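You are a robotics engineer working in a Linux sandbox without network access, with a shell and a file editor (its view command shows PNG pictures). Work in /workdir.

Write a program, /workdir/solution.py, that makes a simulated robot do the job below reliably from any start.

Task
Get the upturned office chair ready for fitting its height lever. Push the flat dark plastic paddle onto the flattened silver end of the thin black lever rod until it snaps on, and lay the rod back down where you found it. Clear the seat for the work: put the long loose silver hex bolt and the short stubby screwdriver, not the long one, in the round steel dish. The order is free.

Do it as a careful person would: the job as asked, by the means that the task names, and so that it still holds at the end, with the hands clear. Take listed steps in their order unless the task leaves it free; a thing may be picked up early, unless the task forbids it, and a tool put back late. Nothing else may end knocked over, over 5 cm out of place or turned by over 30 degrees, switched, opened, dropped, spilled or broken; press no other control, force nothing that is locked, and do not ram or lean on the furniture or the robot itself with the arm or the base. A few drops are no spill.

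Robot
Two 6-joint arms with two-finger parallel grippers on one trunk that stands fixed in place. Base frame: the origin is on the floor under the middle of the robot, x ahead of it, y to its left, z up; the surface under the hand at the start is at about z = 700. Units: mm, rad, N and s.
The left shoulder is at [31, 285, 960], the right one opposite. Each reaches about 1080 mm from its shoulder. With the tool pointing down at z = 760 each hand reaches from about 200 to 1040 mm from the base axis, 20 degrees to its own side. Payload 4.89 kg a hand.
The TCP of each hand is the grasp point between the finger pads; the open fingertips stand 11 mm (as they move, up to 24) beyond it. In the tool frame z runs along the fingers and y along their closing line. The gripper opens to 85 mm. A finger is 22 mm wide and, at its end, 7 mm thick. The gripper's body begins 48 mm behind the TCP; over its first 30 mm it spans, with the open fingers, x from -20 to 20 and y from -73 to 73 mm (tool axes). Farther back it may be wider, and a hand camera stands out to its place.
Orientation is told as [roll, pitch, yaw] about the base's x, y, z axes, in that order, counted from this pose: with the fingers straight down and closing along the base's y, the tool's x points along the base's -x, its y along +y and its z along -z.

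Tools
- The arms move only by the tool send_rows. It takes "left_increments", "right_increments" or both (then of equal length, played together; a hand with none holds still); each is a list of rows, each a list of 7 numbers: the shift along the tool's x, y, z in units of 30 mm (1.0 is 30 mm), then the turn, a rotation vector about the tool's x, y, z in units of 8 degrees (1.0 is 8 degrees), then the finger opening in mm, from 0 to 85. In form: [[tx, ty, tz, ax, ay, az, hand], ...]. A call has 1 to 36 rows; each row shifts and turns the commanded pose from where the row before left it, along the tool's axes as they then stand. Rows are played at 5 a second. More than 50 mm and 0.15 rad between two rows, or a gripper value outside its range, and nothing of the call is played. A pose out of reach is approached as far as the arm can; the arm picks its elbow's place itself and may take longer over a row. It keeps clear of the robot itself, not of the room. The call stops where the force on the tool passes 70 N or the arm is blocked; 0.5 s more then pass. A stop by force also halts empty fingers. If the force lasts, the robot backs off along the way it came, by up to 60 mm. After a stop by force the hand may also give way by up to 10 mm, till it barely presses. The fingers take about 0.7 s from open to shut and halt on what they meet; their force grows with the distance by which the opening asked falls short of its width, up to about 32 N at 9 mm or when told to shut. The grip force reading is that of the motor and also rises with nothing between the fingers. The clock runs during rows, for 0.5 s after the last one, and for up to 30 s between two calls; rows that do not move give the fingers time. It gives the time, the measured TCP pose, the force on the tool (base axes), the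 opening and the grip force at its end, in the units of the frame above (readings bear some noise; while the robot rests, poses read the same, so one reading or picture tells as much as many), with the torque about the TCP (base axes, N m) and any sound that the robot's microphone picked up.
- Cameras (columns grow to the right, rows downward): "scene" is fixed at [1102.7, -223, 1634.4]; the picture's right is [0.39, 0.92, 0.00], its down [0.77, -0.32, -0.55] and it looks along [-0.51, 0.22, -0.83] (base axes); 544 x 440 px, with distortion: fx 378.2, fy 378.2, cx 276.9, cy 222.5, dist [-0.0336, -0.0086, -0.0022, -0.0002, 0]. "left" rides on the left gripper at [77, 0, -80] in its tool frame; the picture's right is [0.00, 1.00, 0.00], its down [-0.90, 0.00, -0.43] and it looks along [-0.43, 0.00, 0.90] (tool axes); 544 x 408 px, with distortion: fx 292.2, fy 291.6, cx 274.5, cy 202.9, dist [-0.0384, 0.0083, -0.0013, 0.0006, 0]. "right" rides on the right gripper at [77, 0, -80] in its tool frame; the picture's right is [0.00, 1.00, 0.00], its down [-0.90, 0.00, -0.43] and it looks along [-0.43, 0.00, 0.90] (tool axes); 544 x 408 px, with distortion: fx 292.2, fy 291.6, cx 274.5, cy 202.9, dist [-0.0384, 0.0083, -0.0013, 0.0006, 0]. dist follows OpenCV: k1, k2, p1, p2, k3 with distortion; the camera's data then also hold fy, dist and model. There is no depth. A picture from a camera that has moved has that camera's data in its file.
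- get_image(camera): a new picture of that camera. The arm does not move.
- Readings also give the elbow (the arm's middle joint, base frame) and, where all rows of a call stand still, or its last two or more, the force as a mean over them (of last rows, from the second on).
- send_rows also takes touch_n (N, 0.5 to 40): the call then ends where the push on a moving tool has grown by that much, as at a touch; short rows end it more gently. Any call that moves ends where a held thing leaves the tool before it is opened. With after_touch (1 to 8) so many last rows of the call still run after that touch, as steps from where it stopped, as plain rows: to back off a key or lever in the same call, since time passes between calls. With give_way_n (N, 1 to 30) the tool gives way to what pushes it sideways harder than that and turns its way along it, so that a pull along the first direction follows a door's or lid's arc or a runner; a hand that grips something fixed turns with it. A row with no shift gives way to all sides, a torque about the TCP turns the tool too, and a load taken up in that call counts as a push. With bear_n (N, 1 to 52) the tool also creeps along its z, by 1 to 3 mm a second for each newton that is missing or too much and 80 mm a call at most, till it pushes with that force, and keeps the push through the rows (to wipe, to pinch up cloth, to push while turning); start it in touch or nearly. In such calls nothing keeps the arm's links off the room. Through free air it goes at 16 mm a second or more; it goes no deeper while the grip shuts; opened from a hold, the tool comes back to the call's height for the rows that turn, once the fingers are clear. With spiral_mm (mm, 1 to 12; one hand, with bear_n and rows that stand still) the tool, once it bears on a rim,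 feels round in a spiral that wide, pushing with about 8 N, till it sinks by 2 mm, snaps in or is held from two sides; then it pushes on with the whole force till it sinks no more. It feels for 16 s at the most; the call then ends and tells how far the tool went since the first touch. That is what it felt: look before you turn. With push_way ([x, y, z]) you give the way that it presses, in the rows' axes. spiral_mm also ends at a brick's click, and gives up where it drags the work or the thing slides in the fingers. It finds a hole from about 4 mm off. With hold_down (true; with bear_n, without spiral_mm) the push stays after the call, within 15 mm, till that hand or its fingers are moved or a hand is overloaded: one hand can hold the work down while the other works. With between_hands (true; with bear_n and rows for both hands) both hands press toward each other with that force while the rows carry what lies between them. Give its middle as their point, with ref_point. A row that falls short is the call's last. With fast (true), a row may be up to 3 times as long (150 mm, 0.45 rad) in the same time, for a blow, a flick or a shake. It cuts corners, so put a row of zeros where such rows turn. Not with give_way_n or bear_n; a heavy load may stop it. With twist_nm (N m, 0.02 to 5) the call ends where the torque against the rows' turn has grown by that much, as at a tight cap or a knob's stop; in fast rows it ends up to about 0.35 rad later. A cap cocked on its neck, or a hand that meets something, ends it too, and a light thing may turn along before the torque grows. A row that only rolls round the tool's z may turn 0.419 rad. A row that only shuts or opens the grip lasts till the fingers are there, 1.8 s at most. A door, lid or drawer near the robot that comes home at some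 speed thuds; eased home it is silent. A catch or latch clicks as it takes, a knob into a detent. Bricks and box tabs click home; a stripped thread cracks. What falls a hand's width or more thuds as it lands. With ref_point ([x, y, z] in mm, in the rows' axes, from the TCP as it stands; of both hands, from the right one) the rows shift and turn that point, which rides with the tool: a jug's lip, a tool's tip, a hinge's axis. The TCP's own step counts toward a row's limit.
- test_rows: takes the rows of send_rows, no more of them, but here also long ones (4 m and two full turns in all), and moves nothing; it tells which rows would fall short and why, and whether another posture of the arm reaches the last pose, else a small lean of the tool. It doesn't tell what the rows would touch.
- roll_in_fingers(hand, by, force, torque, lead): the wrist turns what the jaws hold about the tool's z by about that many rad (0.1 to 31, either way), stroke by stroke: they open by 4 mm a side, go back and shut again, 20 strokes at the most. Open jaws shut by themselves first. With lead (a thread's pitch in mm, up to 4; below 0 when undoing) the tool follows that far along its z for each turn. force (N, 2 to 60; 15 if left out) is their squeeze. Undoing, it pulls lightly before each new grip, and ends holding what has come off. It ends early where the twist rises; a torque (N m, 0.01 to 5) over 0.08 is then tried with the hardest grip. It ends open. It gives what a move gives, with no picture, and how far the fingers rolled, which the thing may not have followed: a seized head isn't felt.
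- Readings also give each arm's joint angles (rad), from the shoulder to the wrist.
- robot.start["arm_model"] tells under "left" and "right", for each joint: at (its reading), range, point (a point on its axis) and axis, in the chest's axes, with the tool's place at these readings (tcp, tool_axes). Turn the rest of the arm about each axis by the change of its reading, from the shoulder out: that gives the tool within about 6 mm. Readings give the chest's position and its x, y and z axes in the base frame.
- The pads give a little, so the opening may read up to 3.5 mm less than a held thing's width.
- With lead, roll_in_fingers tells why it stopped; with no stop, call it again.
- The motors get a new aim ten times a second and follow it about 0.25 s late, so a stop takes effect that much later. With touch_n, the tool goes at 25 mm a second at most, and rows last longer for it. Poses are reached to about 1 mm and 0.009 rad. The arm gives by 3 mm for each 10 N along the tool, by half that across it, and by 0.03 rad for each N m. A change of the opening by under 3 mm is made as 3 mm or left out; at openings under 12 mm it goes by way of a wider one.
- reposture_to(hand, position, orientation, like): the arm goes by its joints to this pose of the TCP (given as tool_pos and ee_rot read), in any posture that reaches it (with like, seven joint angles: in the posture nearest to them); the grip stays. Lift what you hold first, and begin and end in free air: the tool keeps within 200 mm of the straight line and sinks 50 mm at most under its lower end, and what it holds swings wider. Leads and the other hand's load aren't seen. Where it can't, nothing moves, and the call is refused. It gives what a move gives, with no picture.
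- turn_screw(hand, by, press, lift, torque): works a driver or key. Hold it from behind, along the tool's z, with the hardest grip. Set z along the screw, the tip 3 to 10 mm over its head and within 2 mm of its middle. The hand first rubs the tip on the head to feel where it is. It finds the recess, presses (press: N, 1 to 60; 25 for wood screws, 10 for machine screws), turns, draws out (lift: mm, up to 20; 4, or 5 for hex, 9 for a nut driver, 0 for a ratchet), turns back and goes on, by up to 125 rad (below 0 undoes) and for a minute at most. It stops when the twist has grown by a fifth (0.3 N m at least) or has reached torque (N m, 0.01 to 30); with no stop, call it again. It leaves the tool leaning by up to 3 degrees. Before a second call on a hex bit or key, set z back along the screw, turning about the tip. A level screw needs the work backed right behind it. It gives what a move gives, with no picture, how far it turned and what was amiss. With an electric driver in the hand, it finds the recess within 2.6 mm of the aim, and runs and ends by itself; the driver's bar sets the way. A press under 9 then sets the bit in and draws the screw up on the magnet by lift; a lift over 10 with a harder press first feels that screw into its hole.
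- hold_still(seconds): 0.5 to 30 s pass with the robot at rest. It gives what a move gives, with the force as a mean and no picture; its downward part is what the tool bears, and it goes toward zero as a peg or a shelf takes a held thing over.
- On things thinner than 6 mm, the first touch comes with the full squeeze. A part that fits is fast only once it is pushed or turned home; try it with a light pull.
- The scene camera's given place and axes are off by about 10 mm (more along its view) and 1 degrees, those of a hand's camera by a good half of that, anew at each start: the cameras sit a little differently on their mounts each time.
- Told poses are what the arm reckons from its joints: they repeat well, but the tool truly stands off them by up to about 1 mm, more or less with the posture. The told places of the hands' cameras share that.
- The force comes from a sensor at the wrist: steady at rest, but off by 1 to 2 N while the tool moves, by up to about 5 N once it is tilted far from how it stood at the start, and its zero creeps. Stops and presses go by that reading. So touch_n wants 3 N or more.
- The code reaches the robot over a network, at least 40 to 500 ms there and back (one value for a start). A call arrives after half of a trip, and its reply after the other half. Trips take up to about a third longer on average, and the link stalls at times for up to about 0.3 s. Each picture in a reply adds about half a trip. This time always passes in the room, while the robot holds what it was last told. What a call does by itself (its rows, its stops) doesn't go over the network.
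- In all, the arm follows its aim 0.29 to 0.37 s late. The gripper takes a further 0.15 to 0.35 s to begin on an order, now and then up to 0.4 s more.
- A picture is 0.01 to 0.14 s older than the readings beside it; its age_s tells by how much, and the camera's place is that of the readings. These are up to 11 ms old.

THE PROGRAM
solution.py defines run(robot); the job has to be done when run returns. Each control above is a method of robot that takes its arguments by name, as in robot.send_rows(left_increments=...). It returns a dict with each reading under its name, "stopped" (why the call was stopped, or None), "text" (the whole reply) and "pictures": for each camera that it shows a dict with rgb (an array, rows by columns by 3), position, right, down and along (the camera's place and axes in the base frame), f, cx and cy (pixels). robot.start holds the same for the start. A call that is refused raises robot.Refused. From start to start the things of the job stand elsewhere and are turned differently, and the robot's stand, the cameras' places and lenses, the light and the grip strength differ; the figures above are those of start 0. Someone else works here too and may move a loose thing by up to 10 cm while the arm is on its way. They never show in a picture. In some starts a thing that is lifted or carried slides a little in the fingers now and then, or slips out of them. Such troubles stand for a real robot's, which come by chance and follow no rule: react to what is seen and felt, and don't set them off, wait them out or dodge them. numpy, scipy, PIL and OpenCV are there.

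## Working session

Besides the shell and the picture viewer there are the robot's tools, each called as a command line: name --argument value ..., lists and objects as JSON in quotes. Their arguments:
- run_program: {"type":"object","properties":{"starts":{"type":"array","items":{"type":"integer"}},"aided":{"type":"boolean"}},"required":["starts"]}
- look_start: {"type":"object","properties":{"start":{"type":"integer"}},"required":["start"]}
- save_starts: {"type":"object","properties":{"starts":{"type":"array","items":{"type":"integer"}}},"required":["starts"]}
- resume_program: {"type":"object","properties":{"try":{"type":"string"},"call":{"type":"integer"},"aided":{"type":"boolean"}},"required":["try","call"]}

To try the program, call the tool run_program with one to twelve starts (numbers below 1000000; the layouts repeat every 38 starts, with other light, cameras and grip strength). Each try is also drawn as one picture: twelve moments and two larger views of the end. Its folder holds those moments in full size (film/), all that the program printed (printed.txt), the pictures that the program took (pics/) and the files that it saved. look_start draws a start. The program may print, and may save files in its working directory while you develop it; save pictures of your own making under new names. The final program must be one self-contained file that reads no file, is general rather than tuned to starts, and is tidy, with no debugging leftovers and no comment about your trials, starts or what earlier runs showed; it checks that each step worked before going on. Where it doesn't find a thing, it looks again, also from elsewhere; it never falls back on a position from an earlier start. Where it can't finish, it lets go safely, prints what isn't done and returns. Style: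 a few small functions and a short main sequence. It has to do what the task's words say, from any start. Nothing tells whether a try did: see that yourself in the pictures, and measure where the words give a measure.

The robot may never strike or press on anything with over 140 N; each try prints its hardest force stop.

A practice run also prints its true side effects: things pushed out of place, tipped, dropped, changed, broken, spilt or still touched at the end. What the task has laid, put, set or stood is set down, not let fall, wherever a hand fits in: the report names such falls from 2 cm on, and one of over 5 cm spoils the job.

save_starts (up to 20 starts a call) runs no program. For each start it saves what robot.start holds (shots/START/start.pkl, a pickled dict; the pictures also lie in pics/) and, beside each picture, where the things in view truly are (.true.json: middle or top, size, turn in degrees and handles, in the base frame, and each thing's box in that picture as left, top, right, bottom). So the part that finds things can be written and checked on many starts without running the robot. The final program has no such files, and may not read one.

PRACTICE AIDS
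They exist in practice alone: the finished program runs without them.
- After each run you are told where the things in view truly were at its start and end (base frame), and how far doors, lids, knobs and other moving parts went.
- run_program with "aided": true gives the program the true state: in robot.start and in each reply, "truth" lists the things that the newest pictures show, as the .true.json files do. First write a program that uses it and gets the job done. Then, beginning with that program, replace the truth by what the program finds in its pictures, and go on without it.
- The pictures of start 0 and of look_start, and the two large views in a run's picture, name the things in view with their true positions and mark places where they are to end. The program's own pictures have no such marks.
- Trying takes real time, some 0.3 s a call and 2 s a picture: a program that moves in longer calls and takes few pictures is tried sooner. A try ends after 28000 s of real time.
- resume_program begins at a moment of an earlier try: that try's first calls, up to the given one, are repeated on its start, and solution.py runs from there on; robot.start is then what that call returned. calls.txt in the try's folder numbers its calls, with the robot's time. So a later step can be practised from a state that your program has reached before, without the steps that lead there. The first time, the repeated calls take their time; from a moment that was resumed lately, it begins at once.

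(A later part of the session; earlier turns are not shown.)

```bash
cd /workdir && ls -la . src dev && wc -l src/*.py dev/*.py && cat src/a_base.py src/b_view.py
```

```text
.:
total 68
drwxr-xr-x  9 agent agent  4096 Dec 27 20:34 .
drwxr-xr-x 22 root  root   4096 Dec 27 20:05 ..
drwxr-xr-x  2 agent agent  4096 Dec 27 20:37 dev
drwxr-xr-x  2 agent agent  4096 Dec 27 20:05 pics
drwxr-xr-x 11 agent agent  4096 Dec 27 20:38 runs
drwxr-xr-x 40 agent agent  4096 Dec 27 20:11 shots
-rw-r--r--  1 agent agent 30250 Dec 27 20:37 solution.py
drwxr-xr-x  2 agent agent  4096 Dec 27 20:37 src
drwxr-xr-x  3 agent agent  4096 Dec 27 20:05 start0
drwxr-xr-x  2 agent agent  4096 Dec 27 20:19 v

dev:
total 64
drwxr-xr-x 2 agent agent 4096 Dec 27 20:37 .
drwxr-xr-x 9 agent agent 4096 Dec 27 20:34 ..
-rw-r--r-- 1 agent agent 2718 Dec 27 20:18 calib.py
-rw-r--r-- 1 agent agent 2388 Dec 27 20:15 cam.py
-rw-r--r-- 1 agent agent 1730 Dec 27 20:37 collect.py
-rw-r--r-- 1 agent agent 1621 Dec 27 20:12 e1.py
-rw-r--r-- 1 agent agent 1378 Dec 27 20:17 e2.py
-rw-r--r-- 1 agent agent 2436 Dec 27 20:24 e3.py
-rw-r--r-- 1 agent agent 1115 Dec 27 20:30 e4.py
-rw-r--r-- 1 agent agent 1154 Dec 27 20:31 e5.py
-rw-r--r-- 1 agent agent  954 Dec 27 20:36 env.py
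-rw-r--r-- 1 agent agent 2030 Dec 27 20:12 lib0.py
-rw-r--r-- 1 agent agent  781 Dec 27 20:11 mont.py
-rw-r--r-- 1 agent agent  430 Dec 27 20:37 t.py
-rw-r--r-- 1 agent agent  817 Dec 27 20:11 tab.py
-rw-r--r-- 1 agent agent  240 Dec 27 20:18 x25.npy

src:
total 48
drwxr-xr-x 2 agent agent 4096 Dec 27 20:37 .
drwxr-xr-x 9 agent agent 4096 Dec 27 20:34 ..
-rw-r--r-- 1 agent agent 6026 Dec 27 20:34 a_base.py
-rw-r--r-- 1 agent agent 8035 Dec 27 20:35 b_view.py
-rw-r--r-- 1 agent agent  968 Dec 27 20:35 c_looks.py
-rw-r--r-- 1 agent agent 4165 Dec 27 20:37 d_room.py
-rw-r--r-- 1 agent agent 9326 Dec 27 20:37 e_body.py
  139 src/a_base.py
  156 src/b_view.py
   19 src/c_looks.py
   95 src/d_room.py
  182 src/e_body.py
   45 dev/calib.py
   43 dev/cam.py
   29 dev/collect.py
   26 dev/e1.py
   30 dev/e2.py
   46 dev/e3.py
   18 dev/e4.py
   21 dev/e5.py
   18 dev/env.py
   37 dev/lib0.py
   14 dev/mont.py
    8 dev/t.py
   17 dev/tab.py
  943 total
"""Fit the paddle to the height lever and clear the bolt and the stubby screwdriver into the dish.

Lengths are in mm and forces in N. Angles are in degrees, except for the arms' joints.
"""
import itertools
from collections import namedtuple

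import cv2
import numpy as np
from scipy.optimize import least_squares
from scipy.spatial.transform import Rotation

HANDS = ('left', 'right')
UP = np.array([0., 0., 1.])
DOWN = np.diag([-1., 1., -1.])      # the tool's axes with the fingers straight down
BENCH = 700.                        # height of the bench top
SEAT = BENCH + 70                   # height of the seat's upturned underside


class Trouble(Exception):
    """A step did not work."""


# ---------------------------------------------------------------- geometry

def turn(axis, degrees):
    """Rotation matrices about one base axis."""
    return Rotation.from_rotvec(np.multiply.outer(degrees, np.eye(3)['xyz'.index(axis)]), degrees=True).as_matrix()


def unit(v):
    return v / np.linalg.norm(v, axis=-1, keepdims=True)


def dot(a, b):
    return np.sum(a * b, axis=-1)


def wrap(degrees):
    return (degrees + 180) % 360 - 180


def grid(*choices):
    """Every combination of the choices, as one array for each."""
    return np.array(list(itertools.product(*choices)), float).T


class Place(namedtuple('Place', 'x y z yaw score', defaults=[0.])):
    """Where a thing lies: its middle on the surface that bears it, and its heading."""

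    @property
    def point(self):
        return np.array([self.x, self.y, self.z])

    def world(self, points):
        return np.asarray(points, float) @ turn('z', self.yaw).T + self.point

    def local(self, points):
        return (points - self.point) @ turn('z', self.yaw)

    def apart(self, other):
        return float(np.hypot(self.x - other[0], self.y - other[1]))


# ---------------------------------------------------------------- the arms as chains of balls

def finger_reach(gap):
    """How far the fingertips stand beyond the TCP."""
    return np.sqrt(57.5 ** 2 - (gap / 2 - 5.5) ** 2) - 33


def finger_balls(gap):
    """Balls (x, y, z, radius) in the tool frame that fill the fingers and their linkage."""
    tip, y = finger_reach(gap), gap / 2
    balls = [(x, y + 3.5, tip - back, 3.5) for x in (-7.5, 0, 7.5) for back in (3.5, 11)]
    balls += [(x, y + 6, tip - back, 7) for x in (-5, 5) for back in (21, 32)]
    balls += [(x, y + 18, tip - 49, 15) for x in (-6, 6)]
    balls += [(0, y / 2 + 42, -54, 19), (0, y / 2 + 12, -52, 21), (0, 56, -76, 20)]
    return np.array(balls + [(x, -y, z, r) for x, y, z, r in balls])


PALM_BALLS = np.array([(0, 0, -95, 44), (0, 0, -135, 46), (55, 0, -108, 22), (82, 0, -92, 30)], float)


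class Arm:
    """Inverse kinematics of one arm, elbow up.

    A posture is seven numbers: the TCP, the way the fingers point, and the last joint's angle.
    Straight lines between postures never run that joint past its stops.
    """
    UPPER, FORE, OFFSET, WRIST, HAND = 425., 392., 134., 100., 242.

    def __init__(self, name, start):
        model = start['arm_model'][name]
        self.side = 1 if name == 'right' else -1
        self.base = np.array(start['chest position']) + model['point'][0]
        self.roll_limit = model['range'][6][1] - 0.06

    def solve(self, tcp, along):
        """The links' balls, the tool's x with the last joint at zero, and the elbow's bend (0 if out of reach)."""
        hub = tcp - self.HAND * along
        rel = hub - self.base
        span = np.maximum(np.hypot(rel[:, 0], rel[:, 1]), self.OFFSET + 1)
        bearing = np.arctan2(rel[:, 1], rel[:, 0]) - self.side * np.arcsin(self.OFFSET / span)
        out = np.stack([np.cos(bearing), np.sin(bearing), 0 * bearing], -1)
        inward = self.side * np.cross(UP, out)
        ahead = self.side * unit(np.cross(along, inward))
        wrist = hub - self.WRIST * ahead - self.OFFSET * inward
        far, high = dot(wrist - self.base, out), wrist[:, 2] - self.base[2]
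        bend = np.arccos(np.clip((far ** 2 + high ** 2 - self.UPPER ** 2 - self.FORE ** 2)
                                 / (2 * self.UPPER * self.FORE), -1, 1))
        rise = np.arctan2(high, far) + np.arctan2(self.FORE * np.sin(bend), self.UPPER + self.FORE * np.cos(bend))
        elbow = self.base + self.UPPER * (np.cos(rise)[:, None] * out + np.sin(rise)[:, None] * UP)
        links = [(self.base + 138 * inward, elbow + 138 * inward, 6, 58), (elbow + 70 * inward, elbow, 2, 60),
                 (elbow + 7 * inward, wrist + 7 * inward, 9, 44), (wrist - 13 * inward, wrist + 110 * inward, 4, 43),
                 (hub - 112 * ahead, hub, 4, 43), (hub - 22 * along, hub + 70 * along, 3, 43)]
        balls = [np.c_[a + t * (b - a), np.full(len(a), r)] for a, b, n, r in links for t in np.linspace(0, 1, n)]
        usable = (bend < 2.75) & (np.abs(dot(along, inward)) < 0.9) & (dot(ahead, out) > -0.2)
        return np.stack(balls, 1), -ahead, bend * usable

    def postures(self, tcp, axes):
        """The postures for tool poses."""
        tcp, axes = np.reshape(tcp, (-1, 3)), np.reshape(axes, (-1, 3, 3))
        along = axes[:, :, 2]
        zero = self.solve(tcp, along)[1]
        return np.c_[tcp, along, np.arctan2(dot(np.cross(zero, axes[:, :, 0]), along), dot(zero, axes[:, :, 0]))]

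    def unfold(self, postures):
        """The tool's axes, the links' balls and the elbow's bend (0 where the arm cannot stand so)."""
        along, roll = unit(postures[:, 3:6]), postures[:, 6:]
        links, zero, bend = self.solve(postures[:, :3], along)
        x = np.cos(roll) * zero + np.sin(roll) * np.cross(along, zero)
        return np.stack([x, np.cross(along, x), along], -1), links, bend * (np.abs(roll[:, 0]) < self.roll_limit)


def carried(balls, tcp, axes):
    """Balls given in the tool frame, in the base frame for each tool pose."""
    centres = tcp[:, None] + balls[:, :3] @ np.swapaxes(axes, 1, 2)
    return np.concatenate([centres, np.broadcast_to(balls[:, 3:], centres.shape[:2] + (1,))], -1)


# ---------------------------------------------------------------- pictures

class View:
    """A picture, the camera's true place, and the pixels in which nothing hides the work."""

    def __init__(self, picture, mount=np.zeros(6), blockers=()):
        self.picture, self.blockers = picture, np.reshape(blockers, (-1, 4))
        told = np.array([picture['right'], picture['down'], picture['along']], float)
        self.eye = picture['position'] + mount[:3] @ told
        self.axes = Rotation.from_rotvec(mount[3:6]).as_matrix() @ told
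        self.focal = np.array([picture['f'], picture.get('fy', picture['f'])], float)
        self.middle = np.array([picture['cx'], picture['cy']], float)
        self.lens = np.array(picture.get('dist', np.zeros(5)), float)

    def project(self, points):
        seen = (points - self.eye) @ self.axes.T
        x, y = np.moveaxis(np.clip(seen[..., :2] / np.maximum(seen[..., 2:], 1e-3), -2, 2), -1, 0)
        k1, k2, p1, p2 = self.lens[:4]
        r2 = x * x + y * y
        gain = 1 + k1 * np.minimum(r2, 2) + k2 * np.minimum(r2, 2) ** 2
        bent = [x * gain + 2 * p1 * x * y + p2 * (r2 + 2 * x * x), y * gain + 2 * p2 * x * y + p1 * (r2 + 2 * y * y)]
        return np.stack(bent, -1) * self.focal + self.middle

    def cast(self, pixels, height):
        """Where the pixels' rays meet a level plane."""
        matrix = np.array([[self.focal[0], 0, self.middle[0]], [0, self.focal[1], self.middle[1]], [0, 0, 1]])
        plain = cv2.undistortPoints(np.reshape(pixels, (-1, 1, 2)), matrix, self.lens)[:, 0]
        rays = np.c_[plain, np.ones(len(plain))] @ self.axes
        return self.eye + rays * (height - self.eye[2]) / rays[:, 2:]

    def clear(self):
        """1 at the pixels that no blocker covers."""
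        mask = np.ones(self.picture['rgb'].shape[:2], np.uint8)
        ring = np.linspace(0, 2 * np.pi, 16, endpoint=False)[:, None]
        for *centre, radius in self.blockers:
            ray = centre - self.eye
            if ray @ self.axes[2] > radius:
                across = unit(np.cross(ray, self.axes[1]))
                outline = centre + radius * (np.cos(ring) * across + np.sin(ring) * unit(np.cross(ray, across)))
                cv2.fillConvexPoly(mask, np.round(self.project(outline)).astype(np.int32), 0)
        return mask

    def from_above(self, centre, height, cells, step):
        """The picture laid on a level plane (rows along y, columns along x): log colours, NaN where unseen."""
        offsets = np.arange(-cells, cells + 1) * step
        x, y = np.meshgrid(centre[0] + offsets, centre[1] + offsets)
        where = self.project(np.stack([x, y, np.full_like(x, height)], -1)).astype(np.float32)
        pixels = step * self.focal[0] / np.linalg.norm(self.eye - [centre[0], centre[1], height])
        rgb = cv2.GaussianBlur(self.picture['rgb'].astype(np.float32), (0, 0), max(0.5, 0.4 * pixels))
        colours = np.log(cv2.remap(rgb, where, None, cv2.INTER_LINEAR) + 6)
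        colours[cv2.remap(self.clear().astype(np.float32), where, None, cv2.INTER_LINEAR) < 0.999] = np.nan
        return colours


Looks = namedtuple('Looks', 'height reach features match')
Looks.__doc__ = """How to find a thing: features(log colours, step) gives maps of the plane at this height over its
support; match(at) scores a placing from at(map's name, along, across), for spots up to reach from its middle."""


def search(views, looks, centre, radius, step, yaws, allowed=None):
    """The best placing of a thing round centre (x, y, height of the support), by its score summed over the views."""
    inner, margin = int(radius / step), int(looks.reach / step) + 2
    maps = [looks.features(view.from_above(centre, centre[2] + looks.height, inner + margin, step), step)
            for view in views]
    offsets = np.arange(-inner, inner + 1) * step
    x, y = np.meshgrid(centre[0] + offsets, centre[1] + offsets)
    weight = 1 if allowed is None else allowed(np.stack([x, y, np.full_like(x, centre[2])], -1))
    best = Place(*centre[:3], 0., -np.inf)
    for yaw in yaws:
        spin = turn('z', yaw)[:2, :2] / step

        def reader(layers):
            def at(name, along, across):
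                column, row = np.round(spin @ (along, across)).astype(int) + margin
                return layers[name][row:row + 2 * inner + 1, column:column + 2 * inner + 1]
            return at

        score = weight * sum(looks.match(reader(layers)) for layers in maps)
        peak = np.unravel_index(np.argmax(score), score.shape)
        if score[peak] > best.score:
            best = Place(x[peak], y[peak], centre[2], wrap(yaw), float(score[peak]))
    return best


def evidence(contrast, full):
    """A contrast as a share of a full one, from 0 (none, reversed or unseen) to 1."""
    return np.fmin(np.fmax(contrast / np.float32(full), 0), 1)


def mean(terms):
    terms = list(terms)
    return sum(terms) / np.float32(len(terms))


def blur(layer, size):
    """A Gaussian blur that leaves out unseen cells."""
    seen = ~np.isnan(layer)
    total = cv2.GaussianBlur(np.where(seen, layer, np.float32(0)), (0, 0), size)
    return total / np.where(seen, cv2.GaussianBlur(seen.astype(np.float32), (0, 0), size), np.float32(np.nan))


def light(colours):
    return colours.mean(-1)


# ---------------------------------------------------------------- the hand cameras' mounts

def bench_grain(view, centre, cells):
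    """The bench top's fine mottle from above at 1 mm a cell, and where it is bare."""
    level = light(view.from_above(centre, BENCH, cells, 1.))
    grain = np.nan_to_num(blur(level, 1.2) - blur(level, 6), nan=1)
    bare = cv2.erode((np.abs(grain) < 0.06).astype(np.uint8), np.ones((9, 9)))
    return grain * bare, bare


def matching_spots(first, second, slack, half=24):
    """Pairs of cells at which two maps of the bench show the same patch."""
    pairs = []
    spots = range(half + slack, len(first[0]) - half - slack, half)
    for row, column in itertools.product(spots, spots):
        patch = np.s_[row - half:row + half + 1, column - half:column + half + 1]
        if min(first[1][patch].mean(), second[1][patch].mean()) < 0.95:
            continue
        wide = half + slack
        fit = cv2.matchTemplate(second[0][row - wide:row + wide + 1, column - wide:column + wide + 1],
                                first[0][patch], cv2.TM_CCOEFF_NORMED)
        _, likeness, _, (u, v) = cv2.minMaxLoc(fit)
        if likeness > 0.35 and 0 < min(u, v) and max(u, v) < 2 * slack:
            fine = [(a - c) / (2 * (a - 2 * b + c) - 1e-9) for a, b, c in (fit[v, u - 1:u + 2], fit[v - 1:v + 2, u])]
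            pairs.append([(column, row), (column + u - slack + fine[0], row + v - slack + fine[1])])
    return np.reshape(pairs, (-1, 2, 2))


def fit_mount(pictures, centre, cells=230):
    """The shift and turn of a hand camera that make its views of the bench agree, and how many spots bear it out."""
    mount, spread = np.zeros(6), np.array([6, 6, 6, 0.012, 0.012, 0.012])
    for slack in (24, 6):
        views = [View(picture, mount) for picture in pictures]
        grains = [bench_grain(view, centre, cells) for view in views]
        ties = []
        for i, j in itertools.combinations(range(len(views)), 2):
            pairs = matching_spots(grains[i], grains[j], slack) + centre[:2] - cells
            if len(pairs):
                points = np.concatenate([pairs, np.full((len(pairs), 2, 1), BENCH)], -1)
                ties.append((i, j, views[i].project(points[:, 0]), views[j].project(points[:, 1])))

        def misfit(mount):
            views = [View(picture, mount) for picture in pictures]
            gaps = [(views[i].cast(a, BENCH) - views[j].cast(b, BENCH))[:, :2].ravel() for i, j, a, b in ties]
            return np.concatenate(gaps + [mount / spread])

        solution = least_squares(misfit, mount, loss='cauchy', f_scale=1., x_scale=spread)
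        mount = solution.x
    return mount, int(np.sum(np.abs(solution.fun[:-6]).reshape(-1, 2).max(1, initial=0) < 1))
```

```bash
cd /workdir && cat src/c_looks.py src/d_room.py src/e_body.py
```

```text
# ---------------------------------------------------------------- what the things look like

SEAT_MIDDLE, SEAT_HALF = np.array([-32., 23.]), np.array([189., 248.])      # from the column, in the chair's axes


def chair_match(at):
    """A grey cover inside a black rim, with the black tilt mechanism on it."""
    angles = np.linspace(0, 2 * np.pi, 40, endpoint=False)
    rim = np.stack([np.cos(angles), np.sin(angles)], -1)
    rim = SEAT_HALF * rim / np.sum(rim ** 4, -1, keepdims=True) ** 0.25
    edges = [(SEAT_MIDDLE + 0.95 * spot, SEAT_MIDDLE + 1.045 * spot) for spot in rim]
    plate = [((way * 52, v), (way * 30, v)) for way in (-1, 1) for v in (-60, -30, 0, 30, 60)]
    plate += [((u, way * 128), (u, way * 102)) for way in (-1, 1) for u in (-60, -20, 20, 60)]
    return mean(evidence(at('light', *pale) - at('light', *dark), 0.4) for pale, dark in edges + plate)


CHAIR = Looks(0, 320, lambda colours, step: {'light': light(colours)}, chair_match)


# ---------------------------------------------------------------- the room's obstacles

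def row_of_balls(first, last, height, radius, across=0.):
    count = int((last - first) / radius / 1.3) + 2
    return [(x, across, height, radius) for x in np.linspace(first, last, count)]


SHAPES = {name: np.array(balls, float) for name, balls in {
    'bolt': row_of_balls(-23, 23, 8.5, 7.5),
    'stubby': row_of_balls(-33, -3, 16, 15) + row_of_balls(12, 43, 16, 5),
    'rod': row_of_balls(-130, 132, 8, 6) + [(55, 0, 10, 9.5)],
    'paddle': [ball for across in (-16, 0, 16) for ball in row_of_balls(-32, 32 - abs(across), 7, 6.5, across)],
}.items()}


def placed(balls, place):
    return np.c_[place.world(balls[:, :3]), balls[:, 3]]


def corner(a, b):
    """The distance from a solid, given how far a point is outside it in two square directions."""
    return np.hypot(np.maximum(a, 0), np.maximum(b, 0)) + np.minimum(np.maximum(a, b), 0)


def off_seat(chair, points):
    """How far outside the seat's outline points are, seen from above."""
    u, v = np.moveaxis(np.abs(chair.local(points)[..., :2] - SEAT_MIDDLE), -1, 0)
    return corner(u - 105, v - 162) - 100


def off_mechanism(chair, points):
    """The distance from the tilt mechanism, its knob and the gas lift."""
    u, v, z = np.moveaxis(chair.local(points), -1, 0)
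    return np.minimum.reduce([
        corner(corner(np.abs(u) - 88, np.abs(np.abs(v) - 100) - 14), z - 7),
        corner(corner(np.abs(u) - 56, np.abs(v) - 100), z - 14),
        corner(corner(np.abs(u) - 48, np.abs(v + 8) - 66), z - 46),
        corner(np.hypot(u, v - 85) - 33, z - 130),
        np.hypot(u, v) - np.where(z < 190, 17, 28)])


def off_chair(chair, points):
    """The distance from the chair. Its five legs can swing round, so they count as a solid cone."""
    radius, z = np.hypot(points[..., 0] - chair.x, points[..., 1] - chair.y), points[..., 2] - chair.z
    legs = corner(radius - 325, np.maximum(0.97 * (340 + 0.245 * np.minimum(radius, 300) - z), z - 505))
    return np.minimum.reduce([corner(off_seat(chair, points), z), off_mechanism(chair, points), legs])


def off_dish(dish, points):
    """The distance from the dish's flaring wall."""
    radius, z = np.hypot(points[..., 0] - dish.x, points[..., 1] - dish.y), points[..., 2] - dish.z
    share = np.clip(((radius - 60) * 12 + z * 40) / (12 ** 2 + 40 ** 2), 0, 1)
    return np.hypot(radius - 60 - 12 * share, z - 40 * share) - 3


def off_trunk(points):
    return corner(points[..., 0] - 160, points[..., 2] - 810)


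def between(balls, others):
    """For each row of balls, the least gap to the other balls."""
    a, b = balls[..., :3], others[..., :3]
    squares = dot(a, a)[..., None] - 2 * a @ np.swapaxes(b, -1, -2) + dot(b, b)[..., None, :]
    return (np.sqrt(np.maximum(squares, 0)) - balls[..., 3:] - others[..., None, :, 3]).min((-1, -2))


class Room:
    """Where the chair and the loose things were last seen."""

    def __init__(self):
        self.chair, self.things = None, {}

    def clearance(self, balls, floor=BENCH, ignore=()):
        """For each row of balls, the least gap to anything known."""
        points = balls[..., :3]
        distances = [points[..., 2] - floor, off_trunk(points)]
        if self.chair:
            distances.append(off_chair(self.chair, points))
        if 'dish' in self.things:
            distances.append(off_dish(self.things['dish'], points))
        gaps = [(np.minimum.reduce(distances) - balls[..., 3]).min(-1)]
        gaps += [between(balls, placed(SHAPES[name], place)) for name, place in self.things.items()
                 if name in SHAPES and name not in ignore]
        return np.minimum.reduce(gaps)

    def screens(self):
        """Balls that fill the upright parts of the chair, which hide what lies behind them."""
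        if not self.chair:
            return np.zeros((0, 4))
        balls = [(0, 0, z, 20 if z < 200 else 30) for z in range(50, 420, 20)]
        balls += [(0, 85, z, 33) for z in range(20, 110, 20)]
        balls += [(u, v, 20, 30) for u in (-18, 18) for v in range(-66, 50, 22)]
        return placed(np.array(balls, float), self.chair)


# ---------------------------------------------------------------- moving the hands

CAMERA = np.array([77., 0., -80.])      # in the tool frame
CLUTTER = BENCH + 35                    # small things on the bench stay below this height


def other(hand):
    return HANDS[hand == 'left']


def tool_axes(yaw, lean=0.):
    """Fingers down, then leaning away from the camera's side; at no yaw the camera is toward the robot."""
    return turn('z', yaw) @ turn('y', -np.asarray(lean, float)) @ DOWN


def effort(a, b):
    """How many rows of a move lie between postures."""
    change = np.abs(b - a)
    return np.maximum(np.linalg.norm(change[..., :3], axis=-1) / 32,
                      (np.linalg.norm(change[..., 3:6], axis=-1) * 1.2 + change[..., 6]) / 0.12)


def spread_along(corners, density=1.):
    """Postures at even steps along straight lines, without the first."""
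    return np.concatenate([np.linspace(a, b, int(effort(a, b) * density) + 2)[1:]
                           for a, b in zip(corners, corners[1:])])


class Body:
    """The robot, with what it holds and what it knows of the room."""

    def __init__(self, robot):
        self.robot, self.now, self.room = robot, robot.start, Room()
        self.arms = {hand: Arm(hand, robot.start) for hand in HANDS}
        self.aim = {hand: self.pose(hand) for hand in HANDS}
        self.opening = {hand: 85. for hand in HANDS}
        self.load = {hand: np.zeros((0, 4)) for hand in HANDS}      # balls in the tool frame
        self.mount = {hand: np.zeros(6) for hand in HANDS}
        self.random = np.random.default_rng(0)

    def pose(self, hand):
        axes = Rotation.from_euler('xyz', self.now[hand + '_ee_rot']).as_matrix() @ DOWN
        return np.array(self.now[hand + '_tool_pos'], float), axes

    def posture(self, hand):
        return self.arms[hand].postures(*self.pose(hand))[0]

    def gap(self, hand):
        return self.now[hand + '_finger_gap']

    def balls(self, hand, postures, gap=None, load=None):
        """The links' balls, the balls of the hand with its load, and the elbow's bend."""
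        axes, links, bend = self.arms[hand].unfold(postures)
        fingers = finger_balls(self.gap(hand) if gap is None else gap)
        own = np.concatenate([fingers, PALM_BALLS, self.load[hand] if load is None else load])
        return links, carried(own, postures[:, :3], axes), bend

    def clearance(self, hand, postures, gap=None, load=None, alone=False, **room):
        """How much room the arm has in each posture; below zero where it would touch or cannot reach."""
        links, own, bend = self.balls(hand, postures, gap, load)
        gaps = [self.room.clearance(links[:, 6:]) - 12, self.room.clearance(own, **room),
                between(own, links[:, :15]) - 10, np.where(bend > 0.3, 1000., -1000.)]
        if not alone:
            neighbour = np.concatenate(self.balls(other(hand), self.posture(other(hand))[None])[:2], 1)[0]
            gaps.append(between(np.concatenate([links, own], 1), neighbour) - 15)
        return np.minimum.reduce(gaps)

    def call(self, tool, **arguments):
        self.now = getattr(self.robot, tool)(**arguments)
        for hand in HANDS:
            if np.linalg.norm(self.aim[hand][0] - self.pose(hand)[0]) > 2.5:
                self.aim[hand] = self.pose(hand)
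        return self.now

    def play(self, hand, tcps, axes, **options):
        """Send the tool through these poses; tell why it stopped, if it did."""
        for first in range(0, len(tcps), 36):
            rows = []
            for tcp, frame in zip(tcps[first:first + 36], axes[first:first + 36]):
                before, stance = self.aim[hand]
                spin = Rotation.from_matrix(stance.T @ frame).as_rotvec(degrees=True)
                rows.append(np.r_[(tcp - before) @ stance / 30, spin / 8, self.opening[hand]].tolist())
                self.aim[hand] = tcp, frame
            if self.call('send_rows', **{hand + '_increments': rows}, **options)['stopped']:
                self.aim[hand] = self.pose(hand)
                return self.now['stopped']
        return None

    def slide(self, hand, tcp, axes=None, step=15., **options):
        """Move the tool in a straight line; tell why it stopped, if it did."""
        before, stance = self.aim[hand]
        spin = Rotation.from_matrix(stance.T @ (stance if axes is None else axes)).as_rotvec()
        count = int(max(np.linalg.norm(tcp - before) / step, np.linalg.norm(spin) / 0.1)) + 1
        shares = np.arange(1, count + 1)[:, None] / count
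        frames = stance @ Rotation.from_rotvec(shares * spin).as_matrix()
        return self.play(hand, before + shares * (tcp - before), frames, **options)

    def set_fingers(self, hand, opening):
        self.opening[hand] = float(opening)
        self.play(hand, *([part] * 3 for part in self.aim[hand]))

    def route(self, hand, goal, floor=CLUTTER):
        """The corners of a clear way to a posture, or None."""
        start = self.posture(hand)
        needed = min(12, *self.clearance(hand, np.array([start, goal]), floor=floor) - 2)

        def is_clear(corners):
            return all(self.clearance(hand, spread_along(corners, density), floor=floor).min() >= max(needed, -30)
                       for density in (0.25, 1.5))

        if is_clear([start, goal]):
            return [start, goal]
        shares = np.sort(self.random.uniform(-0.3, 1.3, (500, 2, 1)), 1).clip(0, 1)
        size = self.random.uniform(0.1, 1, (500, 1, 1))
        aside = self.random.uniform([-260, -200, -60, -.5, -.5, 0, -.6], [60, 200, 200, .5, .5, 0, .6], (500, 1, 7))
        vias = start + shares * (goal - start) + size * aside
        vias[:, :, 2] += self.random.uniform(-1, 1, (500, 2)) * np.abs(goal[2] - start[2]) / 3
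        vias = vias[self.clearance(hand, vias.reshape(-1, 7), floor=floor).reshape(-1, 2).min(1) > needed]
        lengths = effort(start, vias[:, 0]) + effort(vias[:, 0], vias[:, 1]) + effort(vias[:, 1], goal)
        ways = ([start, *pair, goal] for pair in vias[np.argsort(lengths)[:120]])
        return next(filter(is_clear, ways), None)

    def go(self, hand, goal, floor=CLUTTER):
        """Take the hand to a posture by a clear way."""
        corners = self.route(hand, goal, floor)
        if corners is None:
            raise Trouble(f'no clear way for the {hand} hand')
        path = spread_along(corners, 1.6 if len(self.load[hand]) else 1)
        stopped = self.play(hand, path[:, :3], self.arms[hand].unfold(path)[0])
        if stopped or np.linalg.norm(self.pose(hand)[0] - goal[:3]) > 8:
            raise Trouble(f'the {hand} hand did not arrive: {stopped}')

    def park(self, hand):
        """Draw the hand back to its own side, high above the bench."""
        arm = self.arms[hand]
        self.go(hand, arm.postures(arm.base + [330, -20 * arm.side, 60], DOWN)[0])

    def look(self, camera):
        """A new picture, with the robot's own parts and the chair's uprights masked out."""
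        picture = self.robot.get_image(camera=camera)['pictures'][camera]
        blockers = [self.room.screens()]
        for hand in HANDS:
            links, own, _ = self.balls(hand, self.posture(hand)[None])
            blockers += [links[0], own[0] + [0, 0, 0, 2]]
        return View(picture, self.mount.get(camera, np.zeros(6)), np.concatenate(blockers))

    def viewpoints(self, hand, target, distance, slant=0., bearing=None):
        """Postures that show the target from about this distance, slant and bearing, with their costs."""
        yaws, slants, ranges = grid(range(-180, 180, 15), range(-60, 61, 10), (distance, 0.8 * distance))
        axes = tool_axes(yaws, slants - 18)
        sight = tool_axes(yaws, slants)[:, :, 2]
        postures = self.arms[hand].postures(target - ranges[:, None] * sight - axes @ CAMERA, axes)
        costs = np.abs(np.abs(slants) - slant) + 0.2 * (distance - ranges) + 0.4 * effort(self.posture(hand), postures)
        if bearing is not None:
            costs += 0.5 * np.abs(wrap(yaws - bearing))
        clear = self.clearance(hand, postures, floor=CLUTTER, alone=True) > 15
        if self.room.chair:
            rays = target - np.linspace(30, distance, 12)[:, None, None] * sight
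            costs += 40 * (off_mechanism(self.room.chair, rays).min(0) < 15)
        return postures[clear], costs[clear]

    def look_at(self, target, distance, hands=HANDS, **wishes):
        """Take a picture of a spot with the hand that gets the best view of it; None if neither can."""
        options = [(cost, hand, posture) for hand in hands
                   for posture, cost in zip(*self.viewpoints(hand, np.asarray(target, float), distance, **wishes))]
        for _, hand, posture in sorted(options, key=lambda option: option[0])[:6]:
            if self.reach(hand, posture):
                return self.look(hand)
        return None

    def reach(self, hand, goal):
        """Go to a posture, parking the other hand first if it is in the way; False if no way leads there."""
        for _ in range(2):
            if self.clearance(hand, goal[None])[0] > 0 and self.route(hand, goal):
                self.go(hand, goal)
                return True
            if len(self.load[other(hand)]):
                break
            self.park(other(hand))
        return False
```

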